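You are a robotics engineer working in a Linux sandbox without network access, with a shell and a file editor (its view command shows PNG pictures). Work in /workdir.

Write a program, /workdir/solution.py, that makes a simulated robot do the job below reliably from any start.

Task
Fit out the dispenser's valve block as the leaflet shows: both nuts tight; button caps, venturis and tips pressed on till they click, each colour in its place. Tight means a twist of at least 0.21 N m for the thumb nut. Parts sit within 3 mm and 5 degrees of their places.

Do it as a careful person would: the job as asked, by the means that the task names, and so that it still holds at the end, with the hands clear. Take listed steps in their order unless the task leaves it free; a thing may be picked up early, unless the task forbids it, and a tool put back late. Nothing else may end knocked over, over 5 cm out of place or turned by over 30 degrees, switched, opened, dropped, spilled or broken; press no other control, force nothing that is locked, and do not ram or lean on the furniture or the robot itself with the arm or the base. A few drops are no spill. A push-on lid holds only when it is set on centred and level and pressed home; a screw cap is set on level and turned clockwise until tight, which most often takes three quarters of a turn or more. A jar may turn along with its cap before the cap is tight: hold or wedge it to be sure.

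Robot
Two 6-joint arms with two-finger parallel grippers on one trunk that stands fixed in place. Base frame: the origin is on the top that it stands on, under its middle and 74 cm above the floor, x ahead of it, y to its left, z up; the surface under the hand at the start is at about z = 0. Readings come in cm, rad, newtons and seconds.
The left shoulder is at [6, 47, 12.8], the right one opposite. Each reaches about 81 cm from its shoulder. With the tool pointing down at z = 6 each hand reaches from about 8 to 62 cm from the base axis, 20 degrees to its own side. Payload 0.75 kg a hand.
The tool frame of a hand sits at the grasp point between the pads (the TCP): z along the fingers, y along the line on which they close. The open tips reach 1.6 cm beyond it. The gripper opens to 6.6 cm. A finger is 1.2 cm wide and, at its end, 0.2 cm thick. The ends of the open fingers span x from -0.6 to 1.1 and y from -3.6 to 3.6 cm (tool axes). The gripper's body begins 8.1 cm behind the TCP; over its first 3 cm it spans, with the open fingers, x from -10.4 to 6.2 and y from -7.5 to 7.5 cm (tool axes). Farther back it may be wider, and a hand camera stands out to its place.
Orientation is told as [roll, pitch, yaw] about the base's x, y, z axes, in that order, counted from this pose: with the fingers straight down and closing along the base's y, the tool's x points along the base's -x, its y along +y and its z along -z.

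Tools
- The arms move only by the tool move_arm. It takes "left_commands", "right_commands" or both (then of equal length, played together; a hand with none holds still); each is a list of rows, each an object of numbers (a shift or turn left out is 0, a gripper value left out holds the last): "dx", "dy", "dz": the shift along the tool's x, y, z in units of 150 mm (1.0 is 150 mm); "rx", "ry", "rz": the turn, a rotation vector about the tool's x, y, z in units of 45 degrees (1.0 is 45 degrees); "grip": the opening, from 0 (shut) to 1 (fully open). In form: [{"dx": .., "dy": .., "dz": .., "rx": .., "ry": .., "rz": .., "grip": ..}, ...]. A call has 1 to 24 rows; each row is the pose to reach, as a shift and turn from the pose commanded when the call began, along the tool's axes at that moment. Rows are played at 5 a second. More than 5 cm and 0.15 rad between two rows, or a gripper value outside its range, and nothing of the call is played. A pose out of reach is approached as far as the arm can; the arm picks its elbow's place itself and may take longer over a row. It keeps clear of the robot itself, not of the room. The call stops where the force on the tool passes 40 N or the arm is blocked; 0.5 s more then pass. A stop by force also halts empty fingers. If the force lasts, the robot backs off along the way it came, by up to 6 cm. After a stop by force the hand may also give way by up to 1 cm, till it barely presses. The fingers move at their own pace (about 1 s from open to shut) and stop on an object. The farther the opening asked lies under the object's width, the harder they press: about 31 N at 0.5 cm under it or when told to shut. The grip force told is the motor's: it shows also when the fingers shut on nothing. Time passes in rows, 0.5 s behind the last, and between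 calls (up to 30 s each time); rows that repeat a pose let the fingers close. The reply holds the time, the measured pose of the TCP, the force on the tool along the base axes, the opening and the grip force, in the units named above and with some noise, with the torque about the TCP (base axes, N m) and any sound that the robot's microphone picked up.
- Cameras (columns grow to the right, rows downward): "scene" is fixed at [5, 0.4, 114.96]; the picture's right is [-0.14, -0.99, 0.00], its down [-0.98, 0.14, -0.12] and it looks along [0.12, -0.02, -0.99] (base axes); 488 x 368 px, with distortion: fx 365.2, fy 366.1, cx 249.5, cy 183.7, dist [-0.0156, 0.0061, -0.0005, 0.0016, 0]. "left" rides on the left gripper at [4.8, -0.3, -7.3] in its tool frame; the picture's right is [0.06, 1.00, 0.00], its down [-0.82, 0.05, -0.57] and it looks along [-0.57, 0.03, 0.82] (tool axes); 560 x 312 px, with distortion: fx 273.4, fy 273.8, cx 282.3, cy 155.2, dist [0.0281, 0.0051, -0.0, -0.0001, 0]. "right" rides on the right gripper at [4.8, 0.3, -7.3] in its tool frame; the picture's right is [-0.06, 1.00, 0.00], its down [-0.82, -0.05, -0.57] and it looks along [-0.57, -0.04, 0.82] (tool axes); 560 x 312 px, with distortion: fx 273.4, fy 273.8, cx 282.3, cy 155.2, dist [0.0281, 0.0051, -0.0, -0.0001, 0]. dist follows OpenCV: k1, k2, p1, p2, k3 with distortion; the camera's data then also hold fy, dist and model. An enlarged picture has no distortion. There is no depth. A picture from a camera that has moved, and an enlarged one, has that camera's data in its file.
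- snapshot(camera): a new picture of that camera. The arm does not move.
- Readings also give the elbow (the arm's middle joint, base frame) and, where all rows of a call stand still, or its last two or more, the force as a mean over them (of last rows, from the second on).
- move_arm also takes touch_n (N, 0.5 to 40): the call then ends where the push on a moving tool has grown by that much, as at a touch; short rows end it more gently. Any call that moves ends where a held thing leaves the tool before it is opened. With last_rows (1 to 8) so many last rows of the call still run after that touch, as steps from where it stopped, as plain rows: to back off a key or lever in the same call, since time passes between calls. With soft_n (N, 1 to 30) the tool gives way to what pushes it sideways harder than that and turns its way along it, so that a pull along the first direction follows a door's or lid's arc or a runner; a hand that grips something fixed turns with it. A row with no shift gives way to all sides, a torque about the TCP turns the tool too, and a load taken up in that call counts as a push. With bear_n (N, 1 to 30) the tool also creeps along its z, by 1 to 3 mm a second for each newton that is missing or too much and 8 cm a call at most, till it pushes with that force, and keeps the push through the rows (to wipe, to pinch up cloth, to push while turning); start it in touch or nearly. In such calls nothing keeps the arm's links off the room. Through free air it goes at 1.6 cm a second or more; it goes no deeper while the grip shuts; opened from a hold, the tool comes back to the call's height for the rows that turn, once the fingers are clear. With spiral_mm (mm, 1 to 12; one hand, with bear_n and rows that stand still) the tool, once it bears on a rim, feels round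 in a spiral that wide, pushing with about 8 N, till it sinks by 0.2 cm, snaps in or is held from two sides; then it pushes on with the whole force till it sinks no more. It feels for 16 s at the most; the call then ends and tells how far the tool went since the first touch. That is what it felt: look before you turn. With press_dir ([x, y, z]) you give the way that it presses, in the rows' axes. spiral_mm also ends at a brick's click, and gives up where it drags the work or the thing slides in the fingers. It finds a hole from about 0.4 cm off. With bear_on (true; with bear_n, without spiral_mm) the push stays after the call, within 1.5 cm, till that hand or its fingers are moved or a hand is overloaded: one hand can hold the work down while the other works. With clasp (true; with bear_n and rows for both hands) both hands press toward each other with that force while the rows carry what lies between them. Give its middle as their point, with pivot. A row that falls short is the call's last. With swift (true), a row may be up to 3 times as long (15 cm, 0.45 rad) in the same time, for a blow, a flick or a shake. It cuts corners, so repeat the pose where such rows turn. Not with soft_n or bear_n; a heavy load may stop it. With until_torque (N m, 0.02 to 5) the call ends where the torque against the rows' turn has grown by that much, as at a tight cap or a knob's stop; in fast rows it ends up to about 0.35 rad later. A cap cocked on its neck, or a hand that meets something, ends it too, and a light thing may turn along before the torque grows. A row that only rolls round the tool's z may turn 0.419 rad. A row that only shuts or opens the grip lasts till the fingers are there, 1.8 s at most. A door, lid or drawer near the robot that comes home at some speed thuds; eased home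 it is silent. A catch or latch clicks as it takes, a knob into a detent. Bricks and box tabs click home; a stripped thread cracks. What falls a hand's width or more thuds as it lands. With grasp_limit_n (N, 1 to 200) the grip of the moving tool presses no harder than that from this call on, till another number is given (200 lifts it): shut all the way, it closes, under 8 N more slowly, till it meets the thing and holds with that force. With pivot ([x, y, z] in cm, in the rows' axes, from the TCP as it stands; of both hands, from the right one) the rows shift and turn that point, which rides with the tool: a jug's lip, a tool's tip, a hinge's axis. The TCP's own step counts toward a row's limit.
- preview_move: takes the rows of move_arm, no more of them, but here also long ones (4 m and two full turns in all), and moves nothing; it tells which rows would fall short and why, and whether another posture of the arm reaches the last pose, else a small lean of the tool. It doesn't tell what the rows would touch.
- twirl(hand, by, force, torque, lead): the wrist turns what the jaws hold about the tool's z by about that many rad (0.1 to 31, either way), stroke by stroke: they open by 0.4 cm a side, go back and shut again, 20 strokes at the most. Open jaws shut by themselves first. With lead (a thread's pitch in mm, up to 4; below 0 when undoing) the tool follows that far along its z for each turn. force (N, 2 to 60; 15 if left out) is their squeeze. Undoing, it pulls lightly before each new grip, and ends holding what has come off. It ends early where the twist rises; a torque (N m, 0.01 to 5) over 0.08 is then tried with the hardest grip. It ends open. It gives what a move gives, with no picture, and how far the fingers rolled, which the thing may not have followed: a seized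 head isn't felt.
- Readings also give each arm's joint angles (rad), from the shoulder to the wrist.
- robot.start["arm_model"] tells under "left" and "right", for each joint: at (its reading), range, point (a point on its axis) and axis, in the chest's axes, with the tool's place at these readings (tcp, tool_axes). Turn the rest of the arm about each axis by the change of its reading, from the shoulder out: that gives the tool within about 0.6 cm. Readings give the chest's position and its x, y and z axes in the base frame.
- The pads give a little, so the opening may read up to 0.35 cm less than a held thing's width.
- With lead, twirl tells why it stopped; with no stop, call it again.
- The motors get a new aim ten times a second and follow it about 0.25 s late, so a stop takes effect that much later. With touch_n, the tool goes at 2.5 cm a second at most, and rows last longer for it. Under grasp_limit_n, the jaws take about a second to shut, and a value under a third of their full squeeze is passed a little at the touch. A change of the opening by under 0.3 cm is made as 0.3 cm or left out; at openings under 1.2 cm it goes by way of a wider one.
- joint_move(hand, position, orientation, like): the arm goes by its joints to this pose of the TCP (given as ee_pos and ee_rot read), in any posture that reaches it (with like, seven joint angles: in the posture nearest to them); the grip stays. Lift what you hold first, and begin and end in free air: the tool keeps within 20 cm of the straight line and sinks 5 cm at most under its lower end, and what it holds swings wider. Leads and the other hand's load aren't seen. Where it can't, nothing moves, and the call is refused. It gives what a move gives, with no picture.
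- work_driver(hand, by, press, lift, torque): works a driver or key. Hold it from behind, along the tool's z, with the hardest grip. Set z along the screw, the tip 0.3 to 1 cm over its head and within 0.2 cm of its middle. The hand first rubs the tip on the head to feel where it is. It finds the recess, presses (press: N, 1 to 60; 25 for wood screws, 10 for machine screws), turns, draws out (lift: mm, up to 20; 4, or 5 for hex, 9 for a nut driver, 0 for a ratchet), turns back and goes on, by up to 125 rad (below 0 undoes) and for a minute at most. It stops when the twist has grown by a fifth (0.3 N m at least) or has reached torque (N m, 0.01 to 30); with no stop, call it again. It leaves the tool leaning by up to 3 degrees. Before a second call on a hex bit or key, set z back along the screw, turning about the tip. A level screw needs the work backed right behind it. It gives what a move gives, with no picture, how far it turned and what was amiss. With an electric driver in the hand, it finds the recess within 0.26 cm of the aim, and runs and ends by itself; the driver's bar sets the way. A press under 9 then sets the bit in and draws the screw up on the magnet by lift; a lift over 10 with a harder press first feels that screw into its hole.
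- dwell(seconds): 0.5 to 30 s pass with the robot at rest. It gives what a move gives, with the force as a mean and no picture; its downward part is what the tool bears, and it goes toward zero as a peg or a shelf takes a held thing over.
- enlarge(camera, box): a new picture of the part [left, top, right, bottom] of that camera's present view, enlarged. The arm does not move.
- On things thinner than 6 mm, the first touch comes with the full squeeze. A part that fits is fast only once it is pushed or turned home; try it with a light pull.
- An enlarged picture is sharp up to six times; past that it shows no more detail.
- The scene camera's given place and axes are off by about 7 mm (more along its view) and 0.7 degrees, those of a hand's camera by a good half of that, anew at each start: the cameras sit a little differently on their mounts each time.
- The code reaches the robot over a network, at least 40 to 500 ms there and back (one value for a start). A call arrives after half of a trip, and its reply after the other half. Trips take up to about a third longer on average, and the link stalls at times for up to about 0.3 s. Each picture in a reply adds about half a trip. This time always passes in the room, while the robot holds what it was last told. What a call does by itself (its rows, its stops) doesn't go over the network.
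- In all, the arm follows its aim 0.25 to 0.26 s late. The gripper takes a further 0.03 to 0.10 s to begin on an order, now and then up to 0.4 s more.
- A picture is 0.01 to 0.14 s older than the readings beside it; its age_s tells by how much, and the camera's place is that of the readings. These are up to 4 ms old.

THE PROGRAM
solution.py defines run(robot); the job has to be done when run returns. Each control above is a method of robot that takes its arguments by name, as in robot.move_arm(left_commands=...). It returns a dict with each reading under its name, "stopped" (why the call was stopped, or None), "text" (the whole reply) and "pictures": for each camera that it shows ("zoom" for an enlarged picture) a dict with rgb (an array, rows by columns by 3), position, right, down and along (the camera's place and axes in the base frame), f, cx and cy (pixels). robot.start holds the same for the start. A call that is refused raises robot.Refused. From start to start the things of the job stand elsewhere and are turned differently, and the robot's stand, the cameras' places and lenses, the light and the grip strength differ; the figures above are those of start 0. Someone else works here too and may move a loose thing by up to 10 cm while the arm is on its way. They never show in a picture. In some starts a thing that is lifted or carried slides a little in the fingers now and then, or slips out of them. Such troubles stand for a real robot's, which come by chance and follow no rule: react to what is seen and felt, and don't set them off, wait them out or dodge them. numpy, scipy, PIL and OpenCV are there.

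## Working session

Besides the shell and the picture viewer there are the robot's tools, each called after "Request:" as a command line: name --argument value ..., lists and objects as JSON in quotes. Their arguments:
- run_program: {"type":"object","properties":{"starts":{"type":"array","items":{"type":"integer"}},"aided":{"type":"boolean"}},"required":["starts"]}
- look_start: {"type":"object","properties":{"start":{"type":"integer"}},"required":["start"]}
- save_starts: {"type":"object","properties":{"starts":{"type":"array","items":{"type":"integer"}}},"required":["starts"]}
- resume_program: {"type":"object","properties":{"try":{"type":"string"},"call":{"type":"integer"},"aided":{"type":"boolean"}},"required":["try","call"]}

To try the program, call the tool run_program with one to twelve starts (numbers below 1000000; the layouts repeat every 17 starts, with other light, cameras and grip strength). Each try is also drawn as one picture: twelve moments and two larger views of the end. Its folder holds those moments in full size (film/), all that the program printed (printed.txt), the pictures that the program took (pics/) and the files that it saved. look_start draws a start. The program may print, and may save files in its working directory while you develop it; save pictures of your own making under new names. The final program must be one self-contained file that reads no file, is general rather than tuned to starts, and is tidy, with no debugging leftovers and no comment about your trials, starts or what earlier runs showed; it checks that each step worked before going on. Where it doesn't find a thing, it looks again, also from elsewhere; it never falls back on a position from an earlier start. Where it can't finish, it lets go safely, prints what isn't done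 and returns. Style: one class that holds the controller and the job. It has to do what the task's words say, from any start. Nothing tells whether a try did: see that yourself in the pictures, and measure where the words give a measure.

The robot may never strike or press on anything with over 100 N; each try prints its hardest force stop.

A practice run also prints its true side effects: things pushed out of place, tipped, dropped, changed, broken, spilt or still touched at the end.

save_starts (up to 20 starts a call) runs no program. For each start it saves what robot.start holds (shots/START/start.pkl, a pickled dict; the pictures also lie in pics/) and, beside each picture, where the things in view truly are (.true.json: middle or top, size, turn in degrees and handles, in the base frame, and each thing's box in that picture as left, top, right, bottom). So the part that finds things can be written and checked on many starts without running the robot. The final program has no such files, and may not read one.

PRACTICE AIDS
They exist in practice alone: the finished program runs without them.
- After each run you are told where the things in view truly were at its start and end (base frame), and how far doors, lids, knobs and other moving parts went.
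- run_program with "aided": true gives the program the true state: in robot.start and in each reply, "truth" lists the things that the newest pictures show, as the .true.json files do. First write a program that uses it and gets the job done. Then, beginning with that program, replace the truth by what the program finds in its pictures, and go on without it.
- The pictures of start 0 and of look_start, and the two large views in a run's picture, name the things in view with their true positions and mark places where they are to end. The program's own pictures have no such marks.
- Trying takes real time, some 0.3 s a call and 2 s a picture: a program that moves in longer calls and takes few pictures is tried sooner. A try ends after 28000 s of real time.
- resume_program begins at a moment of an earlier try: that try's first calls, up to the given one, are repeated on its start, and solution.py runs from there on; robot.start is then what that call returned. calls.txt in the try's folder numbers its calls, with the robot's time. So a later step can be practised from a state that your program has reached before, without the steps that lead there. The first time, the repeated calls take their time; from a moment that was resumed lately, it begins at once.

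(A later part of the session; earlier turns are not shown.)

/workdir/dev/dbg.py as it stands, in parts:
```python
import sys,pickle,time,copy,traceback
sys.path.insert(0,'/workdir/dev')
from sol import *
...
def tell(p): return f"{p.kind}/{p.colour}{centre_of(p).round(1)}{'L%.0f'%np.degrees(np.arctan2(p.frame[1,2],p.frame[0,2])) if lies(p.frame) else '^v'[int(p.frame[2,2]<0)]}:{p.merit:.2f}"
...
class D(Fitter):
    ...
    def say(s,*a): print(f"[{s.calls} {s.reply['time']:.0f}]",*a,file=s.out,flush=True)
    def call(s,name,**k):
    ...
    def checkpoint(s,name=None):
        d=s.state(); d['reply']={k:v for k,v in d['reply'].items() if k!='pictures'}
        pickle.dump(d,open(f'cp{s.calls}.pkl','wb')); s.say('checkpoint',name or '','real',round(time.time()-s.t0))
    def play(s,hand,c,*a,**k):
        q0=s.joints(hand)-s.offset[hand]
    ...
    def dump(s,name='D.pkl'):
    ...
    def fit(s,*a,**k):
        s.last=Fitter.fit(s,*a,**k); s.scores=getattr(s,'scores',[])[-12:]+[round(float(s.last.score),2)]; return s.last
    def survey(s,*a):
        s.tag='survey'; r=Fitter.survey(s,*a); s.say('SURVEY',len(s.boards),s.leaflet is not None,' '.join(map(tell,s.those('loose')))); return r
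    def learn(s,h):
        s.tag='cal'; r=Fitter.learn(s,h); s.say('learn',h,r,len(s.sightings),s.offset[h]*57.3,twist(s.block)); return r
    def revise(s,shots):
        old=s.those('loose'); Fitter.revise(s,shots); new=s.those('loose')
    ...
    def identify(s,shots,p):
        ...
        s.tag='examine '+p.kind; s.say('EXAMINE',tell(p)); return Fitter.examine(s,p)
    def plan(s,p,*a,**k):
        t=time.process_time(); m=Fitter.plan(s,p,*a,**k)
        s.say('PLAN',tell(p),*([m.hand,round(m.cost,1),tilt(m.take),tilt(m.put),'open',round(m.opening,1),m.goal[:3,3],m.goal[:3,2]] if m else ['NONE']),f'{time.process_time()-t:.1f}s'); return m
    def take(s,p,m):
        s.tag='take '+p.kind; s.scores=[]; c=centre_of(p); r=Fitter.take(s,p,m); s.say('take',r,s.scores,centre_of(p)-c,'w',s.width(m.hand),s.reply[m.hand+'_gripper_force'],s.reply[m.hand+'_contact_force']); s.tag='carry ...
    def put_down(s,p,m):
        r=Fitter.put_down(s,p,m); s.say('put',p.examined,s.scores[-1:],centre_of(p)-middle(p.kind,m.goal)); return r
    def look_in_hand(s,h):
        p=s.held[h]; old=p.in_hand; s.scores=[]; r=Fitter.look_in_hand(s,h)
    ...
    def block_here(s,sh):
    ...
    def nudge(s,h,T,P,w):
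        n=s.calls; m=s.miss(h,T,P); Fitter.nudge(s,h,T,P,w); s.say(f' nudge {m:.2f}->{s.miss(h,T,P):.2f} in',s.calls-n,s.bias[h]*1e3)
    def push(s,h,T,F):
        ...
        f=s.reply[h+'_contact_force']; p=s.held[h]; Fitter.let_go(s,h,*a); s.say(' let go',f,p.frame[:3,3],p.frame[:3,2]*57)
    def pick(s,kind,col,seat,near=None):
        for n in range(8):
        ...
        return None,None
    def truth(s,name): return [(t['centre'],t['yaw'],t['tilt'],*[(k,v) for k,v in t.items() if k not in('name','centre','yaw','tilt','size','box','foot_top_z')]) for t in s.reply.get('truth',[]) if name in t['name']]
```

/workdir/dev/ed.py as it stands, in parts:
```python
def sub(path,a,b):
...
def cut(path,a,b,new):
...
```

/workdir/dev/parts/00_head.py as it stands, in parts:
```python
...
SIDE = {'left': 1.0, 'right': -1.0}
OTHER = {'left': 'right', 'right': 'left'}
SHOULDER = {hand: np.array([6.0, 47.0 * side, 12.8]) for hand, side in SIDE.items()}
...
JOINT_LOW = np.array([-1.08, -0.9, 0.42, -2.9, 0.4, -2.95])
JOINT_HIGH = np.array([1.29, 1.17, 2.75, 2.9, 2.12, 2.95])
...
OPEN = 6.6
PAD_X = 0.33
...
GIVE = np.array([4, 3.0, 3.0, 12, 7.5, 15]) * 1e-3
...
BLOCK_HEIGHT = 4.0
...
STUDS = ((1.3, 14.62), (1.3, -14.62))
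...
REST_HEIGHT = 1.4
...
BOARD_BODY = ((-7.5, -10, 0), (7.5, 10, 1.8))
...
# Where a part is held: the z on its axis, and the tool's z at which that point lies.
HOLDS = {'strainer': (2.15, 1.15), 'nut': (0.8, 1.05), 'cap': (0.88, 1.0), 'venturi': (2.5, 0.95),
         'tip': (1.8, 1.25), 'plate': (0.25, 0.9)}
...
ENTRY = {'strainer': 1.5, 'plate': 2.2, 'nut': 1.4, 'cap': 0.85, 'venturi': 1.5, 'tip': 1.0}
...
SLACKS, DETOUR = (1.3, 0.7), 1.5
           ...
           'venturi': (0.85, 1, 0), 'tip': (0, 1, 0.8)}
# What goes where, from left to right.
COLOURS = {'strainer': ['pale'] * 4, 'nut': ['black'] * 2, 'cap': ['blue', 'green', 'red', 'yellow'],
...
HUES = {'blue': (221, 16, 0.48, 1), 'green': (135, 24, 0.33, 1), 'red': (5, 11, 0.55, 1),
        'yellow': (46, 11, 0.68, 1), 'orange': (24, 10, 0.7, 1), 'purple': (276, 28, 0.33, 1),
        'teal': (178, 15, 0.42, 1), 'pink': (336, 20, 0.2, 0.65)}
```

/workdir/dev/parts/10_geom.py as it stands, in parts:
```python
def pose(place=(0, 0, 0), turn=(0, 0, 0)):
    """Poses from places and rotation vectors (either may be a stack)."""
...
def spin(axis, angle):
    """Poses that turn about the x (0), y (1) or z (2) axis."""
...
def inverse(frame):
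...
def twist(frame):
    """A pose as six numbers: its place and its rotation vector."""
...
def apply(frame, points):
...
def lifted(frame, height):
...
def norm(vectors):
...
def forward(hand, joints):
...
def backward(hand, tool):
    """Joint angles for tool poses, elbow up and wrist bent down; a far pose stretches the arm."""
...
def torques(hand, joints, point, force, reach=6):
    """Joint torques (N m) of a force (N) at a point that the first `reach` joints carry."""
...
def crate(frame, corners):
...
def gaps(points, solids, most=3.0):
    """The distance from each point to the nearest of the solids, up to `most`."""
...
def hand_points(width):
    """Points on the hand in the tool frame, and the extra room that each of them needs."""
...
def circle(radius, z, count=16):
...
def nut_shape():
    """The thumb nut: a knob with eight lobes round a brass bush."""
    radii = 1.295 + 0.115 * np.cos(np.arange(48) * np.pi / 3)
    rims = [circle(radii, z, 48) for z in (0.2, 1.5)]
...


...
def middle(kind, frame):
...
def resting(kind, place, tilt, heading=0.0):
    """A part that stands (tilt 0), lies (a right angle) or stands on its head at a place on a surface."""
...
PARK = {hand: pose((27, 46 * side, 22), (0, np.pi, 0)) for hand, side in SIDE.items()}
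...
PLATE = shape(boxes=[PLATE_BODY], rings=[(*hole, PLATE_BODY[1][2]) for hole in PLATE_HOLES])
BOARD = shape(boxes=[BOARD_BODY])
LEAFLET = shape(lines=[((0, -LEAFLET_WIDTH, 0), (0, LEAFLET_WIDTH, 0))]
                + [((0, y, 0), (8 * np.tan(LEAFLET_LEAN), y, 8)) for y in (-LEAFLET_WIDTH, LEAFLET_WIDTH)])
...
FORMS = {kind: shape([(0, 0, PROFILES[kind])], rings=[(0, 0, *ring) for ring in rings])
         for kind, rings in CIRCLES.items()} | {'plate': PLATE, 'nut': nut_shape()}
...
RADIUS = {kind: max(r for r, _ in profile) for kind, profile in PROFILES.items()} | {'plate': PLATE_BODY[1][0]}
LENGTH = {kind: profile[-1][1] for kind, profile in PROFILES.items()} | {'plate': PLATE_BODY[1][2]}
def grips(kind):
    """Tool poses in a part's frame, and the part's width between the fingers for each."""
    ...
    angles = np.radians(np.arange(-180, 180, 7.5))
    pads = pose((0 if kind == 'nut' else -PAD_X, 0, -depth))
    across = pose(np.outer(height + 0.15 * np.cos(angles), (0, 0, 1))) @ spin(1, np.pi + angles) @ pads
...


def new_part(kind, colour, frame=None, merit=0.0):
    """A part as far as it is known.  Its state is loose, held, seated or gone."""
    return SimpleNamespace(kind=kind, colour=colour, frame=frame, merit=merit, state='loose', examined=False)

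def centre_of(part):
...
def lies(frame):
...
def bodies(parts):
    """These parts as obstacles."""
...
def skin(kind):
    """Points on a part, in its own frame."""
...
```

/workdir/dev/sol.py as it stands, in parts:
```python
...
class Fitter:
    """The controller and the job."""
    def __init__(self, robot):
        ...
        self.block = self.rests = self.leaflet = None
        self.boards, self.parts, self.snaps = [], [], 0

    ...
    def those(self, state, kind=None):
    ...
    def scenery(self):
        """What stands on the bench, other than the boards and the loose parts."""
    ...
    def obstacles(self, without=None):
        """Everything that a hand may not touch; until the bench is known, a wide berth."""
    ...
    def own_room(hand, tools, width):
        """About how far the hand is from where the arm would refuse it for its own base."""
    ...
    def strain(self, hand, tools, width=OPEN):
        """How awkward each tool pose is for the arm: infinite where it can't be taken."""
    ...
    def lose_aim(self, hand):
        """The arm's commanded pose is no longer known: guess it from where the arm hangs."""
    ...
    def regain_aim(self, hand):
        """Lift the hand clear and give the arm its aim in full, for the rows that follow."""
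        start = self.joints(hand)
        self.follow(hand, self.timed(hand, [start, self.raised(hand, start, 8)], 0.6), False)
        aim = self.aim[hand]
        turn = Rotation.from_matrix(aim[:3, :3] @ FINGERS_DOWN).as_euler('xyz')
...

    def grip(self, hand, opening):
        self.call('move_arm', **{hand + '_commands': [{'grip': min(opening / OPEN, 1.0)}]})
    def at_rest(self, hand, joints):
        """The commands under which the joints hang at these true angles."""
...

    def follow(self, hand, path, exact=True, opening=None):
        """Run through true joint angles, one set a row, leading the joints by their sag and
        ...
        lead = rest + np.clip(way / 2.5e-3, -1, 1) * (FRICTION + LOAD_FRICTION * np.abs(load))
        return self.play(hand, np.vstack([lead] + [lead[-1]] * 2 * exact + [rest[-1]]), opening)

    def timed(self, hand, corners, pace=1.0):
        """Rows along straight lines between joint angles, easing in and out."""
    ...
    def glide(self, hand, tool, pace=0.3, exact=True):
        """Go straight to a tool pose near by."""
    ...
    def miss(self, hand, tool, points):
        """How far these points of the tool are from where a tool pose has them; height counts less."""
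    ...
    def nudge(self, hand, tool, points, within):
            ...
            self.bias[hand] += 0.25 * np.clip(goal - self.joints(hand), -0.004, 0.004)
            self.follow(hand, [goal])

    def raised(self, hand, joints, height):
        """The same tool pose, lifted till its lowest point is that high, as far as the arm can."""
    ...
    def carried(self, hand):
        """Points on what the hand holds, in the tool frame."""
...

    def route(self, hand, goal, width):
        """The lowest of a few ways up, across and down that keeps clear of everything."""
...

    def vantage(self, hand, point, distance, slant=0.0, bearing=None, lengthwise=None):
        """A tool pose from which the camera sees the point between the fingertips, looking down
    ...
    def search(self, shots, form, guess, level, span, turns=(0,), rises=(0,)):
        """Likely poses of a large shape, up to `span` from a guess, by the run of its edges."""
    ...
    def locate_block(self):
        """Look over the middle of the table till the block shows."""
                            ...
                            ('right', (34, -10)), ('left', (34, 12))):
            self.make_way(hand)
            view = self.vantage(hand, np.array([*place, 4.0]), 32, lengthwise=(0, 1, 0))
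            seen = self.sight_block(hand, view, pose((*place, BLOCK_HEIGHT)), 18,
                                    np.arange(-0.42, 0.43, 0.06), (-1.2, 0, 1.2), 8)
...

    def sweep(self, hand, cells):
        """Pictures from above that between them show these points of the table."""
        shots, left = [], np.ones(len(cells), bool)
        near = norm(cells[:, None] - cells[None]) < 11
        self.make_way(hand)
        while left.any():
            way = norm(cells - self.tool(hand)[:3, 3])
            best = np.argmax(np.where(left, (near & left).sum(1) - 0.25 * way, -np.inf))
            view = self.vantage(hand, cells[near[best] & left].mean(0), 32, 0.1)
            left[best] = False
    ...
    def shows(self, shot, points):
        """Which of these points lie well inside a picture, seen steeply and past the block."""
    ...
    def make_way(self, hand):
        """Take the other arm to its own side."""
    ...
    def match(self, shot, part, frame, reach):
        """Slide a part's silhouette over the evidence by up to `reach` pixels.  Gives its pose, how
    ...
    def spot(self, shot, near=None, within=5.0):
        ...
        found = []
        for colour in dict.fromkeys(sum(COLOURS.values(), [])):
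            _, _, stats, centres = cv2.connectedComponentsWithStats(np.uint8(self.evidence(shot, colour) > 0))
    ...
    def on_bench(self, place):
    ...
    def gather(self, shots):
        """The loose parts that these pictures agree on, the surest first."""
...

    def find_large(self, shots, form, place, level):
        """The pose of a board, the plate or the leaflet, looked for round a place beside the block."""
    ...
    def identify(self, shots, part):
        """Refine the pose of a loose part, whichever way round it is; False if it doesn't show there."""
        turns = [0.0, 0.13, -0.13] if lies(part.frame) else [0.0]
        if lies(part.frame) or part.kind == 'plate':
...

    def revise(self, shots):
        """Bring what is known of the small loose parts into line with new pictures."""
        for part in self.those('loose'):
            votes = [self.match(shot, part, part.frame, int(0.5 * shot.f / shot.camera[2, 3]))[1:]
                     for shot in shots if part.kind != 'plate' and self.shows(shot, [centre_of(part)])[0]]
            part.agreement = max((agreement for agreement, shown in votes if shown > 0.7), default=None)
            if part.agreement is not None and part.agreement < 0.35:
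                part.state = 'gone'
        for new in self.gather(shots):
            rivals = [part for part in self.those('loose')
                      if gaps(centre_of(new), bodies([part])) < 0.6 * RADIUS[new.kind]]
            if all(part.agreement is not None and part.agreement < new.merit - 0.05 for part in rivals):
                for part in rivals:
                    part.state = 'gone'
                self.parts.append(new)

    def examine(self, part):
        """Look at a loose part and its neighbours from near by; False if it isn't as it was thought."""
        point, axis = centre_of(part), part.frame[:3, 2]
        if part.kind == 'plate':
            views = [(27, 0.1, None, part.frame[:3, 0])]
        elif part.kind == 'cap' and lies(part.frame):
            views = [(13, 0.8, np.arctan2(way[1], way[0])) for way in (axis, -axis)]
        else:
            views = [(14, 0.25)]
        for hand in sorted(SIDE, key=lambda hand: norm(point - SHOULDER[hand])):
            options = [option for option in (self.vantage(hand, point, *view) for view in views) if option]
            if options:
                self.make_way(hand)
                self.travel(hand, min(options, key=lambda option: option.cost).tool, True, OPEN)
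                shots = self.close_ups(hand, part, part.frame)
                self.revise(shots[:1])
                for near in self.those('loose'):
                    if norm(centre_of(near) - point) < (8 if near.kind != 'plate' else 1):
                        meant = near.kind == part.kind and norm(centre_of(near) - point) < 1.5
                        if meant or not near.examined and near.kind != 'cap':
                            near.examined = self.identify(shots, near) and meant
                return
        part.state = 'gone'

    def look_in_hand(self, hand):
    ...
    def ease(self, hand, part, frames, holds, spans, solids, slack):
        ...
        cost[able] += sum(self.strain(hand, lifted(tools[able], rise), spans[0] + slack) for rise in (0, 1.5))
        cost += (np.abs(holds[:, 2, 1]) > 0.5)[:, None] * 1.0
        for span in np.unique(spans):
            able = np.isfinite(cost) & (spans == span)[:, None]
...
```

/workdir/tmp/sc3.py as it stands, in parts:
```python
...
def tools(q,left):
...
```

```bash
cd /workdir
python - <<'E'
import sys; sys.path.insert(0,'dev')
from ed import *
g='10_geom.py'
sub(g,"radii = 1.295 + 0.115 *","radii = 1.295 - 0.115 *")
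sub(g,"pose((0 if kind == 'nut' else -PAD_X, 0, -depth))","pose((-PAD_X * (0.6 if kind == 'nut' else 1), 0, -depth))")
sub(g,"""    return SimpleNamespace(kind=kind, colour=colour, frame=frame, merit=merit, state='loose', examined=False)""",
"""    return SimpleNamespace(kind=kind, colour=colour, frame=frame, merit=merit, state='loose', examined=False,
                           doubts=0, setbacks=0)""")
h='00_head.py'
sub(h,"'nut': (0.8, 1.05)","'nut': (0.75, 1.05)")
cut(h,"# What goes where","# Hue","""# The leaflet's steps in their order, and what goes where, from left to right.
COLOURS = {'strainer': ['pale'] * 4, 'plate': ['slate'], 'nut': ['black'] * 2,
           'cap': ['blue', 'green', 'red', 'yellow'], 'venturi': ['black'] * 4,
           'tip': ['orange', 'purple', 'teal', 'pink']}
SNAPPING = ('cap', 'venturi', 'tip')
# The nuts: how far above its seat the thread takes, its pitch (mm), and the twist to reach (N m).
THREAD, PITCH, TIGHT = 0.75, 1.27, 0.33
""")
m='20_motion.py'
sub(m,"self.boards, self.parts, self.snaps = [], [], 0","self.boards, self.parts, self.done, self.snaps = [], [], set(), 0")
sub(m,"""        start = self.joints(hand)
        self.follow(hand, self.timed(hand, [start, self.raised(hand, start, 8)], 0.6), False)
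""","""        start, tool = self.joints(hand), self.tool(hand)
        clear = np.clip(self.raised(hand, start, tool[2, 3] + 1.5), JOINT_LOW, JOINT_HIGH)
        self.follow(hand, self.timed(hand, [start, clear], 0.6), False)
""")
cut(m,"    def play(","    def grip(",'''    def play(self, hand, commands, openings=()):
        """Send joint commands as rows, with openings of the fingers by row; False if the arm was
        stopped or fell short."""
        aims, openings = forward(hand, commands), dict(openings)
        for first in range(0, len(aims), 24):
            batch = aims[first:first + 24]
            steps = twist(inverse(self.aim[hand]) @ batch) / ([15] * 3 + [np.pi / 4] * 3)
            rows = [dict(zip(('dx', 'dy', 'dz', 'rx', 'ry', 'rz'), step)) for step in steps.tolist()]
            for index, row in enumerate(rows, first):
                if index in openings:
                    row['grip'] = min(openings[index] / OPEN, 1.0)
            self.call('move_arm', **{hand + '_commands': rows})
            self.aim[hand] = batch[-1]
            if self.reply['stopped'] or 'short by' in self.reply['text']:
                self.lose_aim(hand)
                return False
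        return True

''')
sub(m,"def follow(self, hand, path, exact=True, opening=None):","def follow(self, hand, path, exact=True, openings=()):")
sub(m,"+ [rest[-1]]), opening)","+ [rest[-1]]), openings)")
sub(m,"""            self.follow(hand, [goal])
""","""            if not self.follow(hand, [goal]):
                break
""")
cut(m,"    def route(","    def vantage(",'''    def route(self, hand, goal, opening):
        """The lowest of a few ways up, across and down that keeps clear of everything."""
        start, solids, load = self.joints(hand), self.obstacles(), self.carried(hand)
        widths, best = (self.width(hand), max(self.width(hand), opening), opening), (-np.inf, None)
        for height in (0, 5, 8, 11, 13, 16, 20, 25):
            corners = [start, self.raised(hand, start, height), self.raised(hand, goal, height), goal]
            legs = [forward(hand, np.linspace(a, b, count)) for a, b, count in zip(corners, corners[1:], (8, 50, 8))]
            room = [np.minimum(self.room(leg, width, solids, load), self.own_room(hand, leg, width))
                    for leg, width in zip(legs, widths)]
            close = norm(corners[1] - corners[2]) < 0.15
            wanted = np.clip(min(room[0][0], room[2][-1]) - 0.1, 0.3, 2.0) if close else 2.0
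            spare = min(room[1].min() - wanted, room[0].min() - min(room[0][0], 2.0) + 0.3,
                        room[2].min() - min(room[2][-1], 2.0) + 0.3)
            if spare > best[0]:
                best = spare, corners
            if spare >= 0:
                break
        return best[1]

    def travel(self, hand, tool, exact=False, opening=None):
        """Go to a tool pose through free air, setting the fingers on the way."""
        if hand in self.adrift:
            self.regain_aim(hand)
        corners = self.route(hand, backward(hand, tool), opening or self.width(hand))
        path, openings = self.timed(hand, corners), {}
        if opening and abs(opening - self.width(hand)) > 0.1:
            up, over = (norm(path - corner).argmin() for corner in corners[1:3])
            wait = max(int(abs(opening - self.width(hand)) + 1) - (over - up), 0)
            path, openings = np.insert(path, [over] * wait, path[over], 0), {up: opening}
        arrived = self.follow(hand, path, exact, openings)
        if not arrived:
            self.failed[hand].append(tool)
        return arrived

''')
s='30_see.py'
sub(s,"def sweep(self, hand, cells):","def sweep(self, hand, cells, distance, slant):")
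sub(s,"near = norm(cells[:, None] - cells[None]) < 11","near = norm(cells[:, None] - cells[None]) < distance / 2.9")
sub(s,"cells[near[best] & left].mean(0), 32, 0.1)","cells[near[best] & left].mean(0), distance, slant)")
sub(s,"        self.make_way(hand)\n        while left.any():\n","        while left.any():\n            self.make_way(hand)\n")
f='40_find.py'
sub(f,"for colour in dict.fromkeys(sum(COLOURS.values(), [])):","for colour in ('pale', 'black', *HUES):")
cut(f,"    def find_large(",None,'''    def find_large(self, shots, form, guess, level):
        """The pose of a board, the plate or the leaflet, looked for round a guess."""
        shots = [shot for shot in shots if self.shows(shot, apply(guess, np.outer((-12, 0, 12), (0, 1, 0)))).any()]
        guesses = self.search(shots, form, guess, level, 12, np.arange(-0.4, 0.41, 0.04))[:4] if shots else []
        fits = [self.fit(shots, form, frame, (2, 2, 0.05, 0.003, 0.003, 0.1), scales=(5, 3.5, 2.5, 2))
                for frame in guesses]
        best = max(fits, key=lambda found: found.score, default=None)
        return best.frame if best and best.score > 0.7 and best.count > 80 else None

    def find_fixtures(self, shots):
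        """Look in these pictures for whichever of the boards, the leaflet and the plate is not known."""
        def beside(*place):
            return self.block @ pose(np.subtract(place, (0, 0, BLOCK_HEIGHT)))

        for side in SIDE.values():
            guess = beside(5.6, 32.4 * side, 0)
            if all(norm(frame[:3, 3] - guess[:3, 3]) > 20 for frame in self.boards):
                frame = self.find_large(shots, BOARD, guess, BOARD_BODY[1][2])
                self.boards += [] if frame is None else [frame]
        if self.leaflet is None:
            self.leaflet = self.find_large(shots, LEAFLET, beside(23, 0, 0), 0)
        for level in (REST_HEIGHT, 0):
            if not self.those('loose', 'plate') + self.those('seated', 'plate'):
                frame = self.find_large(shots, PLATE, beside(13.5, 0, level), level + LENGTH['plate'])
                self.parts += [] if frame is None else [new_part('plate', 'slate', frame, 1.0)]
                self.rests = frame if self.rests is None and level else self.rests

    def table_cells(self, hand):
        """Points all over this arm's half of the bench."""
        cells = np.array([(x, y * SIDE[hand], 1.0) for x in np.arange(0, 67, 3) for y in np.arange(0, 62, 3)])
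        easel = crate(self.block, ((24, -20, -5), (60, 20, 0)))
        return cells[(gaps(cells, self.scenery() + [easel]) > 0.5) & [self.on_bench(cell) for cell in cells]]

    def survey(self, distance=32, slant=0.1, place=(0, 0), radius=np.inf):
        """Look over the bench, or the part of it round a place, for all that stands and lies there."""
        shots = []
        for hand in sorted(SIDE, key=lambda hand: -abs(self.tool(hand)[1, 3] - PARK[hand][1, 3])):
            cells = self.table_cells(hand)
            shots += self.sweep(hand, cells[norm(cells[:, :2] - place[:2]) < radius], distance, slant)
        self.find_fixtures(shots)
        self.revise(shots)

''')
c='45_close.py'
cut(c,"        turns = [0.0, 0.13","        about =","""        turns = [0.0, 0.13, -0.13] if lies(part.frame) else [0.0, 0.26, -0.26] if part.kind == 'nut' else [0.0]
        if lies(part.frame) or part.kind == 'plate':
            turns += [turn + np.pi for turn in turns]
""")
cut(c,"    def revise(","    def look_in_hand(",'''    def revise(self, shots):
        """Bring what is known of the small loose parts into line with new pictures."""
        for part in self.those('loose'):
            votes = [self.match(shot, part, part.frame, int(0.5 * shot.f / shot.camera[2, 3]))[1:]
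                     for shot in shots if part.kind != 'plate' and self.shows(shot, [centre_of(part)])[0]]
            part.agreement = max((agreement for agreement, shown in votes if shown > 0.7), default=np.inf)
            if part.agreement < 0.35:
                part.state = 'gone'
        for new in self.gather(shots):
            rivals = [part for part in self.those('loose')
                      if gaps(centre_of(new), bodies([part])) < 0.6 * RADIUS[new.kind]]
            if (any(self.shows(shot, [centre_of(new)])[0] for shot in shots)
                    and all(getattr(part, 'agreement', np.inf) < new.merit - 0.05 for part in rivals)):
                for part in rivals:
                    part.state, new.doubts = 'gone', part.doubts
                self.parts.append(new)

    def viewpoint(self, part):
        """The hand and the vantage for a close look at a part; a lying cap is seen from one end."""
        point, axis = centre_of(part), part.frame[:3, 2]
        if part.kind == 'plate':
            views = [(0.1, None, part.frame[:3, 0])]
        elif part.kind == 'cap' and lies(part.frame):
            views = [(0.8, np.arctan2(way[1], way[0])) for way in (axis, -axis)]
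        else:
            views = [(0.25,)]
        options = []
        for hand, farther in itertools.product(sorted(SIDE, key=lambda hand: norm(point - SHOULDER[hand])), (0, 4, 9)):
            if all(cost > 1 for cost, _, _ in options):
                found = [self.vantage(hand, point, (27 if part.kind == 'plate' else 14) + farther, *view)
                         for view in views]
                options += [(view.cost + 0.1 * farther, hand, view.tool) for view in found if view]
        return min(options, key=lambda option: option[0], default=(0, None, None))[1:]

    def examine(self, part):
        """Look at a loose part and its neighbours from near by.  What doesn't show is doubted, and
        where the part has gone from its place the bench round it is searched."""
        point, (hand, tool) = centre_of(part), self.viewpoint(part)
        part.doubts += 1
        if hand:
            self.make_way(hand)
            self.travel(hand, tool, True, OPEN)
            shots = self.close_ups(hand, part, part.frame)
            self.revise(shots[:1])
            for near in self.those('loose'):
                away = norm((centre_of(near) - point)[:2])
                if near.kind == part.kind and away < 1.5:
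                    near.examined = self.identify(shots, near)
                    near.doubts = 0 if near.examined else part.doubts
                elif near.kind != 'plate' and away < 9 and self.shows(shots[0], [centre_of(near)])[0]:
                    if not near.examined and not self.identify(shots[:1], near) and near.merit < 0.7:
                        near.state = 'gone'
            if part.doubts:
                self.failed[hand].append(tool)
        for near in self.those('loose'):
            near.state = 'gone' if near.doubts > 1 + (near.merit > 0.7) else 'loose'
        if part.state == 'gone' and self.lacking(part.kind, part.colour):
            self.survey(place=point, radius=13)

    def lacking(self, kind, colour):
        """Whether fewer such parts are known for sure than the job needs."""
        known = [part for part in self.parts if part.state != 'gone' and part.merit > 0.6
                 and (part.kind, part.colour) == (kind, colour)]
        return len(known) < COLOURS[kind].count(colour)

''')
p='50_plan.py'
sub(p,"""        cost += (np.abs(holds[:, 2, 1]) > 0.5)[:, None] * 1.0
""","""        cost += (np.abs(holds[:, 2, 1]) > 0.5)[:, None] + 0.3 * np.abs(np.sin(4 * turns)) * (part.kind == 'nut')
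""")
cut(p,"    def plan(",None,'''    def ways_to_take(self, hand, part, holds, spans, solids):
        """For each grip: the cost of taking the part so, the tool pose, and the fingers' opening."""
        (wide, wide_tools), (narrow, narrow_tools) = (
            self.ease(hand, part, [part.frame], holds, spans, solids, slack) for slack in SLACKS)
        tight = narrow[0] + 0.5 < wide[0]
        return (np.where(tight, narrow[0] + 0.5, wide[0]), np.where(tight[:, None, None], narrow_tools[0], wide_tools[0]),
                np.minimum(spans + np.where(tight, *SLACKS[::-1]), OPEN))

    def stops(self, part, solids, towards):
        """Poses in which a part may be put down on its way."""
        if part.kind == 'plate':
            return [self.rests] if self.rests is not None else [part.frame]
        ways = [(0, 0)] + [(np.pi / 2, k * np.pi / 4) for k in range(8) if part.frame[2, 2] < 0.7]
        return [resting(part.kind, place, *way) for place in self.free_places(solids, towards) for way in ways]

    def plan(self, part, seating=True):
        """The next move of a part: to a seat, or to a place on the table from which that is easier."""
        holds, spans = grips(part.kind)
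        solids, places = self.obstacles(part), self.open_places(part.kind, part.colour)
        if part.state == 'held':
            holds, spans = np.concatenate([[inverse(part.in_hand)], holds]), np.r_[part.span, spans]
            start = {hand: (np.where(np.arange(len(holds)) == 0, 0, np.inf), holds, spans)
                     for hand in SIDE if self.held[hand] is part}
        else:
            start = {hand: self.ways_to_take(hand, part, holds, spans, solids) for hand in SIDE}
        slope = np.arccos(-holds[:, 2, 2].clip(-1, 1))
        fitting = np.where(slope < (0.08 if part.kind == 'nut' else 0.72), 0.5 * slope ** 2, np.inf)
        seats = [self.seat(part.kind, place) for place in places]
        ends = {hand: self.ease(hand, part, seats, holds, spans, solids, SLACKS[1]) for hand in SIDE}
        end = {hand: (ends[hand][0] + fitting).min(0) for hand in SIDE}

        def cheapest(hand, costs, frames, tools, places):
            costs = costs + start[hand][0]
            row, k = np.unravel_index(costs.argmin(), costs.shape)
            return SimpleNamespace(hand=hand, cost=costs[row, k], span=spans[k], take=start[hand][1][k],
                                   opening=start[hand][2][k], goal=frames[row], put=tools[row, k],
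                                   place=places[row] if places else None)

        moves = [cheapest(hand, ends[hand][0] + fitting, seats, ends[hand][1], places) for hand in start if seating]
        ideal = min(end[hand].min() for hand in SIDE)
        if all(move.cost >= ideal + DETOUR + 0.7 for move in moves) and not (
                part.kind == 'plate' and part.state == 'loose'):
            frames = self.stops(part, solids, np.mean(seats, 0)[:3, 3])
            stops = {hand: self.ease(hand, part, frames, holds, spans, solids, SLACKS[0]) for hand in SIDE}
            onward = np.full(len(frames), 30.0)
            for _ in range(3):
                after = {hand: np.minimum(end[hand], DETOUR + (stops[hand][0] + onward[:, None]).min(0))
                         for hand in SIDE}
                onward = np.minimum.reduce([onward] + [(stops[hand][0] + after[hand]).min(1) for hand in SIDE])
            moves += [cheapest(hand, DETOUR + stops[hand][0] + onward[:, None], frames, stops[hand][1], None)
                      for hand in start]
        return min((move for move in moves if np.isfinite(move.cost)), key=lambda move: move.cost, default=None)

    def open_places(self, kind, colour=None):
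        return [place for place, wanted in enumerate(COLOURS[kind])
                if (kind, place) not in self.done and colour in (None, wanted)]

    def within_reach(self, part, solids):
        """Whether either hand could take a part that lay among these obstacles."""
        return any(np.isfinite(self.ease(hand, part, [part.frame], *grips(part.kind), solids, SLACKS[1])[0]).any()
                   for hand in SIDE)

''')
E
cat > dev/parts/60_hands.py <<'E'
    # ---------------------------------------------------------------- handling

    def holding(self, hand):
        """Whether the fingers still stand as far apart as the held part is wide."""
        return self.held[hand] is not None and abs(self.width(hand) - self.held[hand].span + 0.12) < 0.4

    def take(self, part, move):
        """Pick a part up, unless it has gone from where it was seen."""
        hand, tool, part.examined = move.hand, move.take, False
        self.make_way(hand)
        if not self.travel(hand, lifted(tool, 2.5), True, move.opening):
            return
        seen = self.settle(self.close_ups(hand, part, part.frame), part, part.frame)
        if seen.count > 20 and (seen.score < 0.45 or norm(middle(part.kind, seen.frame) - centre_of(part)) > 0.6):
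            self.failed[hand].append(move.take)
            return
        if seen.score > 0.65:
            tool, part.frame = seen.frame @ inverse(part.frame) @ tool, seen.frame
        if self.glide(hand, tool):
            self.nudge(hand, tool, [(0, 0, 1)], 0.1)
            if self.miss(hand, tool, [(0, 0, 1)]) < 0.25:
                self.grip(hand, 0)
                part.state, part.span, self.held[hand] = 'held', move.span, part
                part.in_hand = inverse(self.tool(hand)) @ part.frame
        if not self.holding(hand):
            part.state, self.held[hand] = 'loose', None
            self.failed[hand].append(move.take)
            self.grip(hand, move.opening)
        self.glide(hand, lifted(tool, 2.5), 0.6, False)

    def let_go(self, hand, opening, state):
        """Take the push off the held part, open the fingers and lift them clear."""
        part, self.held[hand] = self.held[hand], None
        self.follow(hand, [self.joints(hand)], False)
        part.state, part.frame = state, self.tool(hand) @ part.in_hand
        self.grip(hand, opening)
        self.glide(hand, lifted(self.tool(hand), 4.0 if part.kind == 'venturi' else 3.0), 0.5)

    @staticmethod
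    def aligned(part, tool, goal):
        """The tool pose next to this one that puts the held part on its goal."""
        if part.kind == 'plate':
            return goal @ inverse(part.in_hand)
        now = tool @ part.in_hand
        turn = Rotation.align_vectors([goal[:3, 2]], [now[:3, 2]])[0].as_rotvec()
        return pose(goal[:3, 3], turn) @ pose(-now[:3, 3]) @ tool

    def still_fits(self, part, move):
        """Whether the part lies in the fingers near enough to how the move was planned."""
        change = twist(inverse(move.put) @ self.aligned(part, move.put, move.goal))
        return norm(change[:3]) < 0.6 and norm(change[3:]) < (0.05 if part.kind == 'nut' else 0.1)

    def put_down(self, part, move):
        """Set the held part on the table, and look whether it stays so."""
        hand = move.hand
        if not self.travel(hand, lifted(move.put, 1.0), True):
            return
        if self.look_in_hand(hand) and not self.still_fits(part, move):
            return
        tool = self.aligned(part, move.put, move.goal)
        if self.glide(hand, lifted(tool, -0.15), 0.1) and self.holding(hand):
            self.let_go(hand, part.span + SLACKS[0], 'loose')
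            part.frame = pose((centre_of(part) - middle(part.kind, move.goal)) * (1, 1, 0)) @ self.aligned(
                new_held(part), np.eye(4), move.goal) @ part.frame
            seen = self.settle(self.close_ups(hand, part, part.frame), part, part.frame)
            part.examined, part.setbacks = seen.score > 0.65, 0
            part.frame = seen.frame if part.examined else part.frame

    def line_up(self, part, move, shift):
        """Bring the held part just over its seat; gives the tool pose that would seat it."""
        hand, above, tool = move.hand, ENTRY[part.kind] + 0.3, None
        for _ in range(3):
            shots = self.holding(hand) and self.look_in_hand(hand)
            if not shots or not self.still_fits(part, move):
                return None
            goal = pose(shift) @ self.block_here(shots[0]) @ inverse(self.block) @ move.goal
            tool = self.aligned(part, move.put, goal)
            points = apply(part.in_hand, [(0, y, 0) for _, y in STUDS] if part.kind == 'plate' else [(0, 0, 0)])
            if self.miss(hand, lifted(tool, above), points) < 0.085:
                break
            self.glide(hand, lifted(tool, above))
            self.nudge(hand, lifted(tool, above), points, 0.07)
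        return tool

    def height(self, hand, tool):
        """How far the held part is above where this tool pose would have it."""
        return ((self.tool(hand) - tool) @ self.held[hand].in_hand)[2, 3]

    def push(self, hand, tool, force):
        """Press the held part down with about this force, by aiming the soft joints beyond a tool pose."""
        joints = backward(hand, tool)
        point = (tool @ self.held[hand].in_hand)[:3, 3]
        command = self.at_rest(hand, joints) + 1.4 * GIVE * torques(hand, joints, point, (0, 0, -force))
        return self.play(hand, [command] * 3)

    def enter(self, part, hand, tool):
        """Lower the held part into its seat and press it home; False if it doesn't go."""
        snaps, entry = self.snaps, ENTRY[part.kind]
        rest = THREAD if part.kind == 'nut' else 0.0
        tool = lifted(tool, rest)
        if not self.glide(hand, lifted(tool, max(entry - rest - 1.0, 0)), 0.15):
            return False
        if entry - rest > 1.2 and (self.height(hand, tool) > entry - 0.3 or not self.glide(hand, tool, 0.15)):
            self.push(hand, lifted(tool, entry - 1.0), 5)
            if self.height(hand, tool) > entry - 0.3 or not self.glide(hand, tool, 0.15):
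                return False
        if part.kind not in SNAPPING:
            return self.push(hand, tool, 4) and self.height(hand, tool) < 0.4
        for force in (6, 10, 14, 18, 22, 26):
            if self.snaps > snaps:
                break
            if not self.push(hand, tool, force) or force > 8 and self.height(hand, tool) > entry - 0.15:
                break
        return self.snaps > snaps

    def insert(self, part, move):
        """Fit the held part in its place; if it won't go in, it is lifted off again."""
        hand, above = move.hand, ENTRY[part.kind] + 0.6
        if not self.travel(hand, lifted(move.put, above), True):
            return
        shift = 0.1 * circle(1, 0, 3)[part.setbacks % 3] * (part.setbacks > 1)
        tool = self.line_up(part, move, shift)
        if tool is not None and self.enter(part, hand, tool) and (self.holding(hand) or part.kind in SNAPPING):
            if part.kind == 'nut':
                self.screw_down(hand, move.goal)
            else:
                self.let_go(hand, part.span + SLACKS[part.kind != 'plate'], 'seated')
            self.confirm(part, move)
        else:
            part.setbacks += 1
            if tool is not None:
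                self.glide(hand, lifted(tool, above), 0.3)

    def on_seat(self, hand, part, seat):
        """The pose in which a part shows on or over its seat."""
        shots = self.close_ups(hand, part, seat)
        seat = self.block_here(shots[0]) @ inverse(self.block) @ seat
        spread = (0.1, 0.1, 0.5, 0.03, 0.03, 0.3 if part.kind == 'nut' else 0.01)
        fits = [self.fit(shots, FORMS[part.kind], lifted(seat, rise) @ spin(2, turn), spread,
                         others=self.occluders(part))
                for rise in (0, 0.6) for turn in ((0, 0.26, -0.26) if part.kind == 'nut' else (0,))]
        found = max(fits, key=lambda found: found.score)
        found.rise = apply(inverse(seat) @ found.frame, skin(part.kind))[:, 2].clip(max=9)[skin(part.kind)[:, 2] == 0].max()
        return found

    def confirm(self, part, move):
        """Look whether a part that was let go sits in its place."""
        found = self.on_seat(move.hand, part, move.goal)
        if part.state == 'seated' and (found.score > 0.45 and found.rise < 0.45 or part.kind in SNAPPING):
            part.frame = move.goal
            self.done.add((part.kind, move.place))
        else:
            part.state, part.frame, part.examined = 'loose', found.frame, found.score > 0.6

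    def screw_down(self, hand, seat):
        """Turn the nut that sits on its stud till it is tight, and lift the open hand off it."""
        part, tight = self.held[hand], False
        for _ in range(3):
            stopped = self.call('twirl', hand=hand, by=25.2, force=15, torque=TIGHT, lead=PITCH)['stopped']
            tight = 'torque asked for' in (stopped or '')
            if stopped:
                break
        self.lose_aim(hand)
        self.let_go(hand, part.span + SLACKS[0], 'seated' if tight else 'loose')

E
cat > dev/parts/70_job.py <<'E'
    # ---------------------------------------------------------------- the job

    def carry(self, part, move):
        """Bring the part that was just taken to its goal, planning anew when it slides or won't go in."""
        hand = move.hand
        for _ in range(8):
            if not self.holding(hand) or move is None:
                break
            (self.put_down if move.place is None else self.insert)(part, move)
            if self.holding(hand):
                move = self.plan(part, move.place is not None and part.setbacks < 4)
        if self.holding(hand):
            self.set_aside(hand)
        elif self.held[hand]:
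            part.state, self.held[hand] = 'gone', None
            self.survey(place=centre_of(part) * 0 + self.tool(hand)[:3, 3], radius=15)

    def set_aside(self, hand):
        """Lower whatever the hand holds onto a free place, just as it lies in the fingers."""
        part, tool = self.held[hand], self.tool(hand)
        for place in self.free_places(self.obstacles(), tool[:3, 3]):
            points = apply(tool, np.vstack([self.carried(hand), hand_points(self.width(hand))[0]]))
            down = pose(np.r_[(place - tool[:3, 3])[:2], -points[:, 2].min()]) @ tool
            if np.isfinite(self.strain(hand, down)) and self.travel(hand, lifted(down, 2)):
                self.glide(hand, down, 0.15)
                break
        self.let_go(hand, part.span + SLACKS[0], 'loose')

    def move_on(self, part, seating=True):
        """Look at a part closely or, if that is done, move it once; False if there is no way to."""
        if not part.examined:
            self.examine(part)
            return True
        move = self.plan(part, seating)
        if move:
            self.take(part, move)
            self.carry(part, move)
        return move is not None

    def shift_away(self, part):
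        """Move a part that is in the way, or will be hard to get at, to a free place."""
        place = centre_of(part)
        for _ in range(6):
            if part.state != 'loose' or norm(centre_of(part) - place) > 3 or not self.move_on(part, False):
                break
        return part.state != 'loose' or norm(centre_of(part) - place) > 3

    def make_room(self, part):
        """Move away a loose neighbour that keeps the fingers from a part."""
        others = [other for other in self.those('loose') if other is not part and other.kind != 'plate'
                  and gaps(centre_of(other), bodies([part]), 9.0) < 8 and self.open_places(other.kind, other.colour)]
        return any(self.shift_away(other) for other in sorted(
            others, key=lambda other: norm(centre_of(other) - centre_of(part))))

    def clear_ahead(self, kind):
        """Move away the parts of later steps that the parts of this step would shut in."""
        fitted = bodies(new_part(kind, None, self.seat(kind, place)) for place in self.open_places(kind))
        for part in self.those('loose'):
            if (part.kind != kind and part.state == 'loose' and self.open_places(part.kind, part.colour)
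                    and gaps(centre_of(part), fitted, 15.0) < 14):
                fixed = self.scenery() + [crate(frame, BOARD_BODY) for frame in self.boards]
                if self.within_reach(part, fixed) and not self.within_reach(part, fixed + fitted):
                    self.shift_away(part)

    def fit_out(self, kind):
        """Do one step of the leaflet; False if it couldn't be finished."""
        searches, stuck = [(32, 0.1), (24, 0.4), (19, 0.15)], []
        self.clear_ahead(kind)
        for _ in range(16 * len(COLOURS[kind]) + 12):
            if not self.open_places(kind):
                return True
            parts = [part for part in self.those('loose', kind) if self.open_places(kind, part.colour)
                     and not any(part is other for other in stuck)]
            if parts:
                part = max(parts, key=lambda part: part.merit + part.examined)
                stuck += [] if self.move_on(part) else [part]
            elif any(self.make_room(part) for part in stuck if part.state == 'loose'):
                stuck = []
            elif searches:
                self.survey(*searches.pop(0))
                stuck = []
            else:
                break
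        return not self.open_places(kind)

    def work(self):
        """Find the block, learn the arms, find the parts, and fit them in the leaflet's order."""
        try:
            if self.locate_block() and self.learn('right') and self.learn('left'):
                self.survey()
                all(self.fit_out(kind) for kind in COLOURS)
        except self.robot.Refused as refusal:
            print('The robot refused a move:', refusal)
        for hand in SIDE:
            with contextlib.suppress(self.robot.Refused):
                if self.held[hand]:
                    self.set_aside(hand)
                self.make_way(OTHER[hand])
        left = [f'{len(self.open_places(kind))} x {kind}' for kind in COLOURS if self.open_places(kind)]
        print('Not fitted: ' + ', '.join(left) if left else 'The valve block is fitted out.')
E
python - <<'E'
import sys; sys.path.insert(0,'/workdir/dev')
from ed import *
sub('60_hands.py',"""            part.frame = pose((centre_of(part) - middle(part.kind, move.goal)) * (1, 1, 0)) @ self.aligned(
                new_held(part), np.eye(4), move.goal) @ part.frame
""","""            rested = tool @ part.in_hand if part.kind == 'nut' else move.goal
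            part.frame = pose((centre_of(part) - middle(part.kind, rested)) * (1, 1, 0)) @ rested
""")
sub('60_hands.py',"""        found.rise = apply(inverse(seat) @ found.frame, skin(part.kind))[:, 2].clip(max=9)[skin(part.kind)[:, 2] == 0].max()
""","""        found.rise = apply(inverse(seat) @ found.frame, skin(part.kind) * (1, 1, 0))[:, 2].max()
""")
sub('70_job.py',"centre_of(part) * 0 + self.tool(hand)[:3, 3]","self.tool(hand)[:3, 3]")
d='dev/dbg.py'
cut(d,"    def survey(s,*a):","    def learn(","""    def survey(s,*a,**k):
        s.tag='survey'; s.say('SURVEY',a,k); r=Fitter.survey(s,*a,**k); s.say('surveyed',len(s.boards),s.leaflet is not None,len(s.those('loose'))); return r
    def fit_out(s,kind):
        s.say('STEP',kind); s.checkpoint(kind); r=Fitter.fit_out(s,kind); s.say('STEP END',kind,r); return r
    def move_on(s,p,*a):
        if not p.examined: s.checkpoint()
        return Fitter.move_on(s,p,*a)
    def shift_away(s,p): s.say('SHIFT',tell(p)); return Fitter.shift_away(s,p)
    def set_aside(s,h): s.say('SET ASIDE'); return Fitter.set_aside(s,h)
    def enter(s,p,h,T): r=Fitter.enter(s,p,h,T); s.say('enter',r,round(s.height(h,T),2)); return r
    def on_seat(s,*a): r=Fitter.on_seat(s,*a); s.say(' on seat',round(r.score,2),r.count,round(r.rise,2)); return r
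""")
sub(d,"s.say('checkpoint',name or '','real',round(time.time()-s.t0))","name and s.say('checkpoint',name,'real',round(time.time()-s.t0))")
sub(d,"m.goal[:3,3],m.goal[:3,2]] if m","m.goal[:3,3],m.goal[:3,2],m.place] if m")
sub(d,"s.say('take',r,","s.say('take',p.state,")
sub(d,"s.say('put',p.examined,","s.say('put',p.state,p.examined,")
sub(d,"s.say(f' nudge {m:.2f}->{s.miss(h,T,P):.2f} in',s.calls-n,s.bias[h]*1e3)","s.calls>n and s.say(f' nudge {m:.2f}->{s.miss(h,T,P):.2f} in',s.calls-n)")
cut(d,"    def pick(","    def truth(","")
E
cat >> dev/dbg.py <<'E'
def full(robot,state=None,cls=D):
    s=cls(robot,state)
    try:
        if state is None: s.work()
        else:
            s.locate_block=s.learn=lambda *a:True; real=s.survey
            def skip(): del s.survey,s.locate_block,s.learn
            s.survey=skip; s.work()
    except Exception: s.say(traceback.format_exc()); print('CRASH')
    finally: s.say('END real',round(time.time()-s.t0),sorted(s.done)); s.dump()
E
python dev/build.py && cat > solution.py <<'E'
import sys
sys.path.insert(0,'/workdir/dev')
from dbg import *
def run(robot): full(robot)
E
python -c "import solution"; python -m pyflakes dev/sol.py 2>&1 | head
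```

```text
python3.13: No module named pyflakes
```

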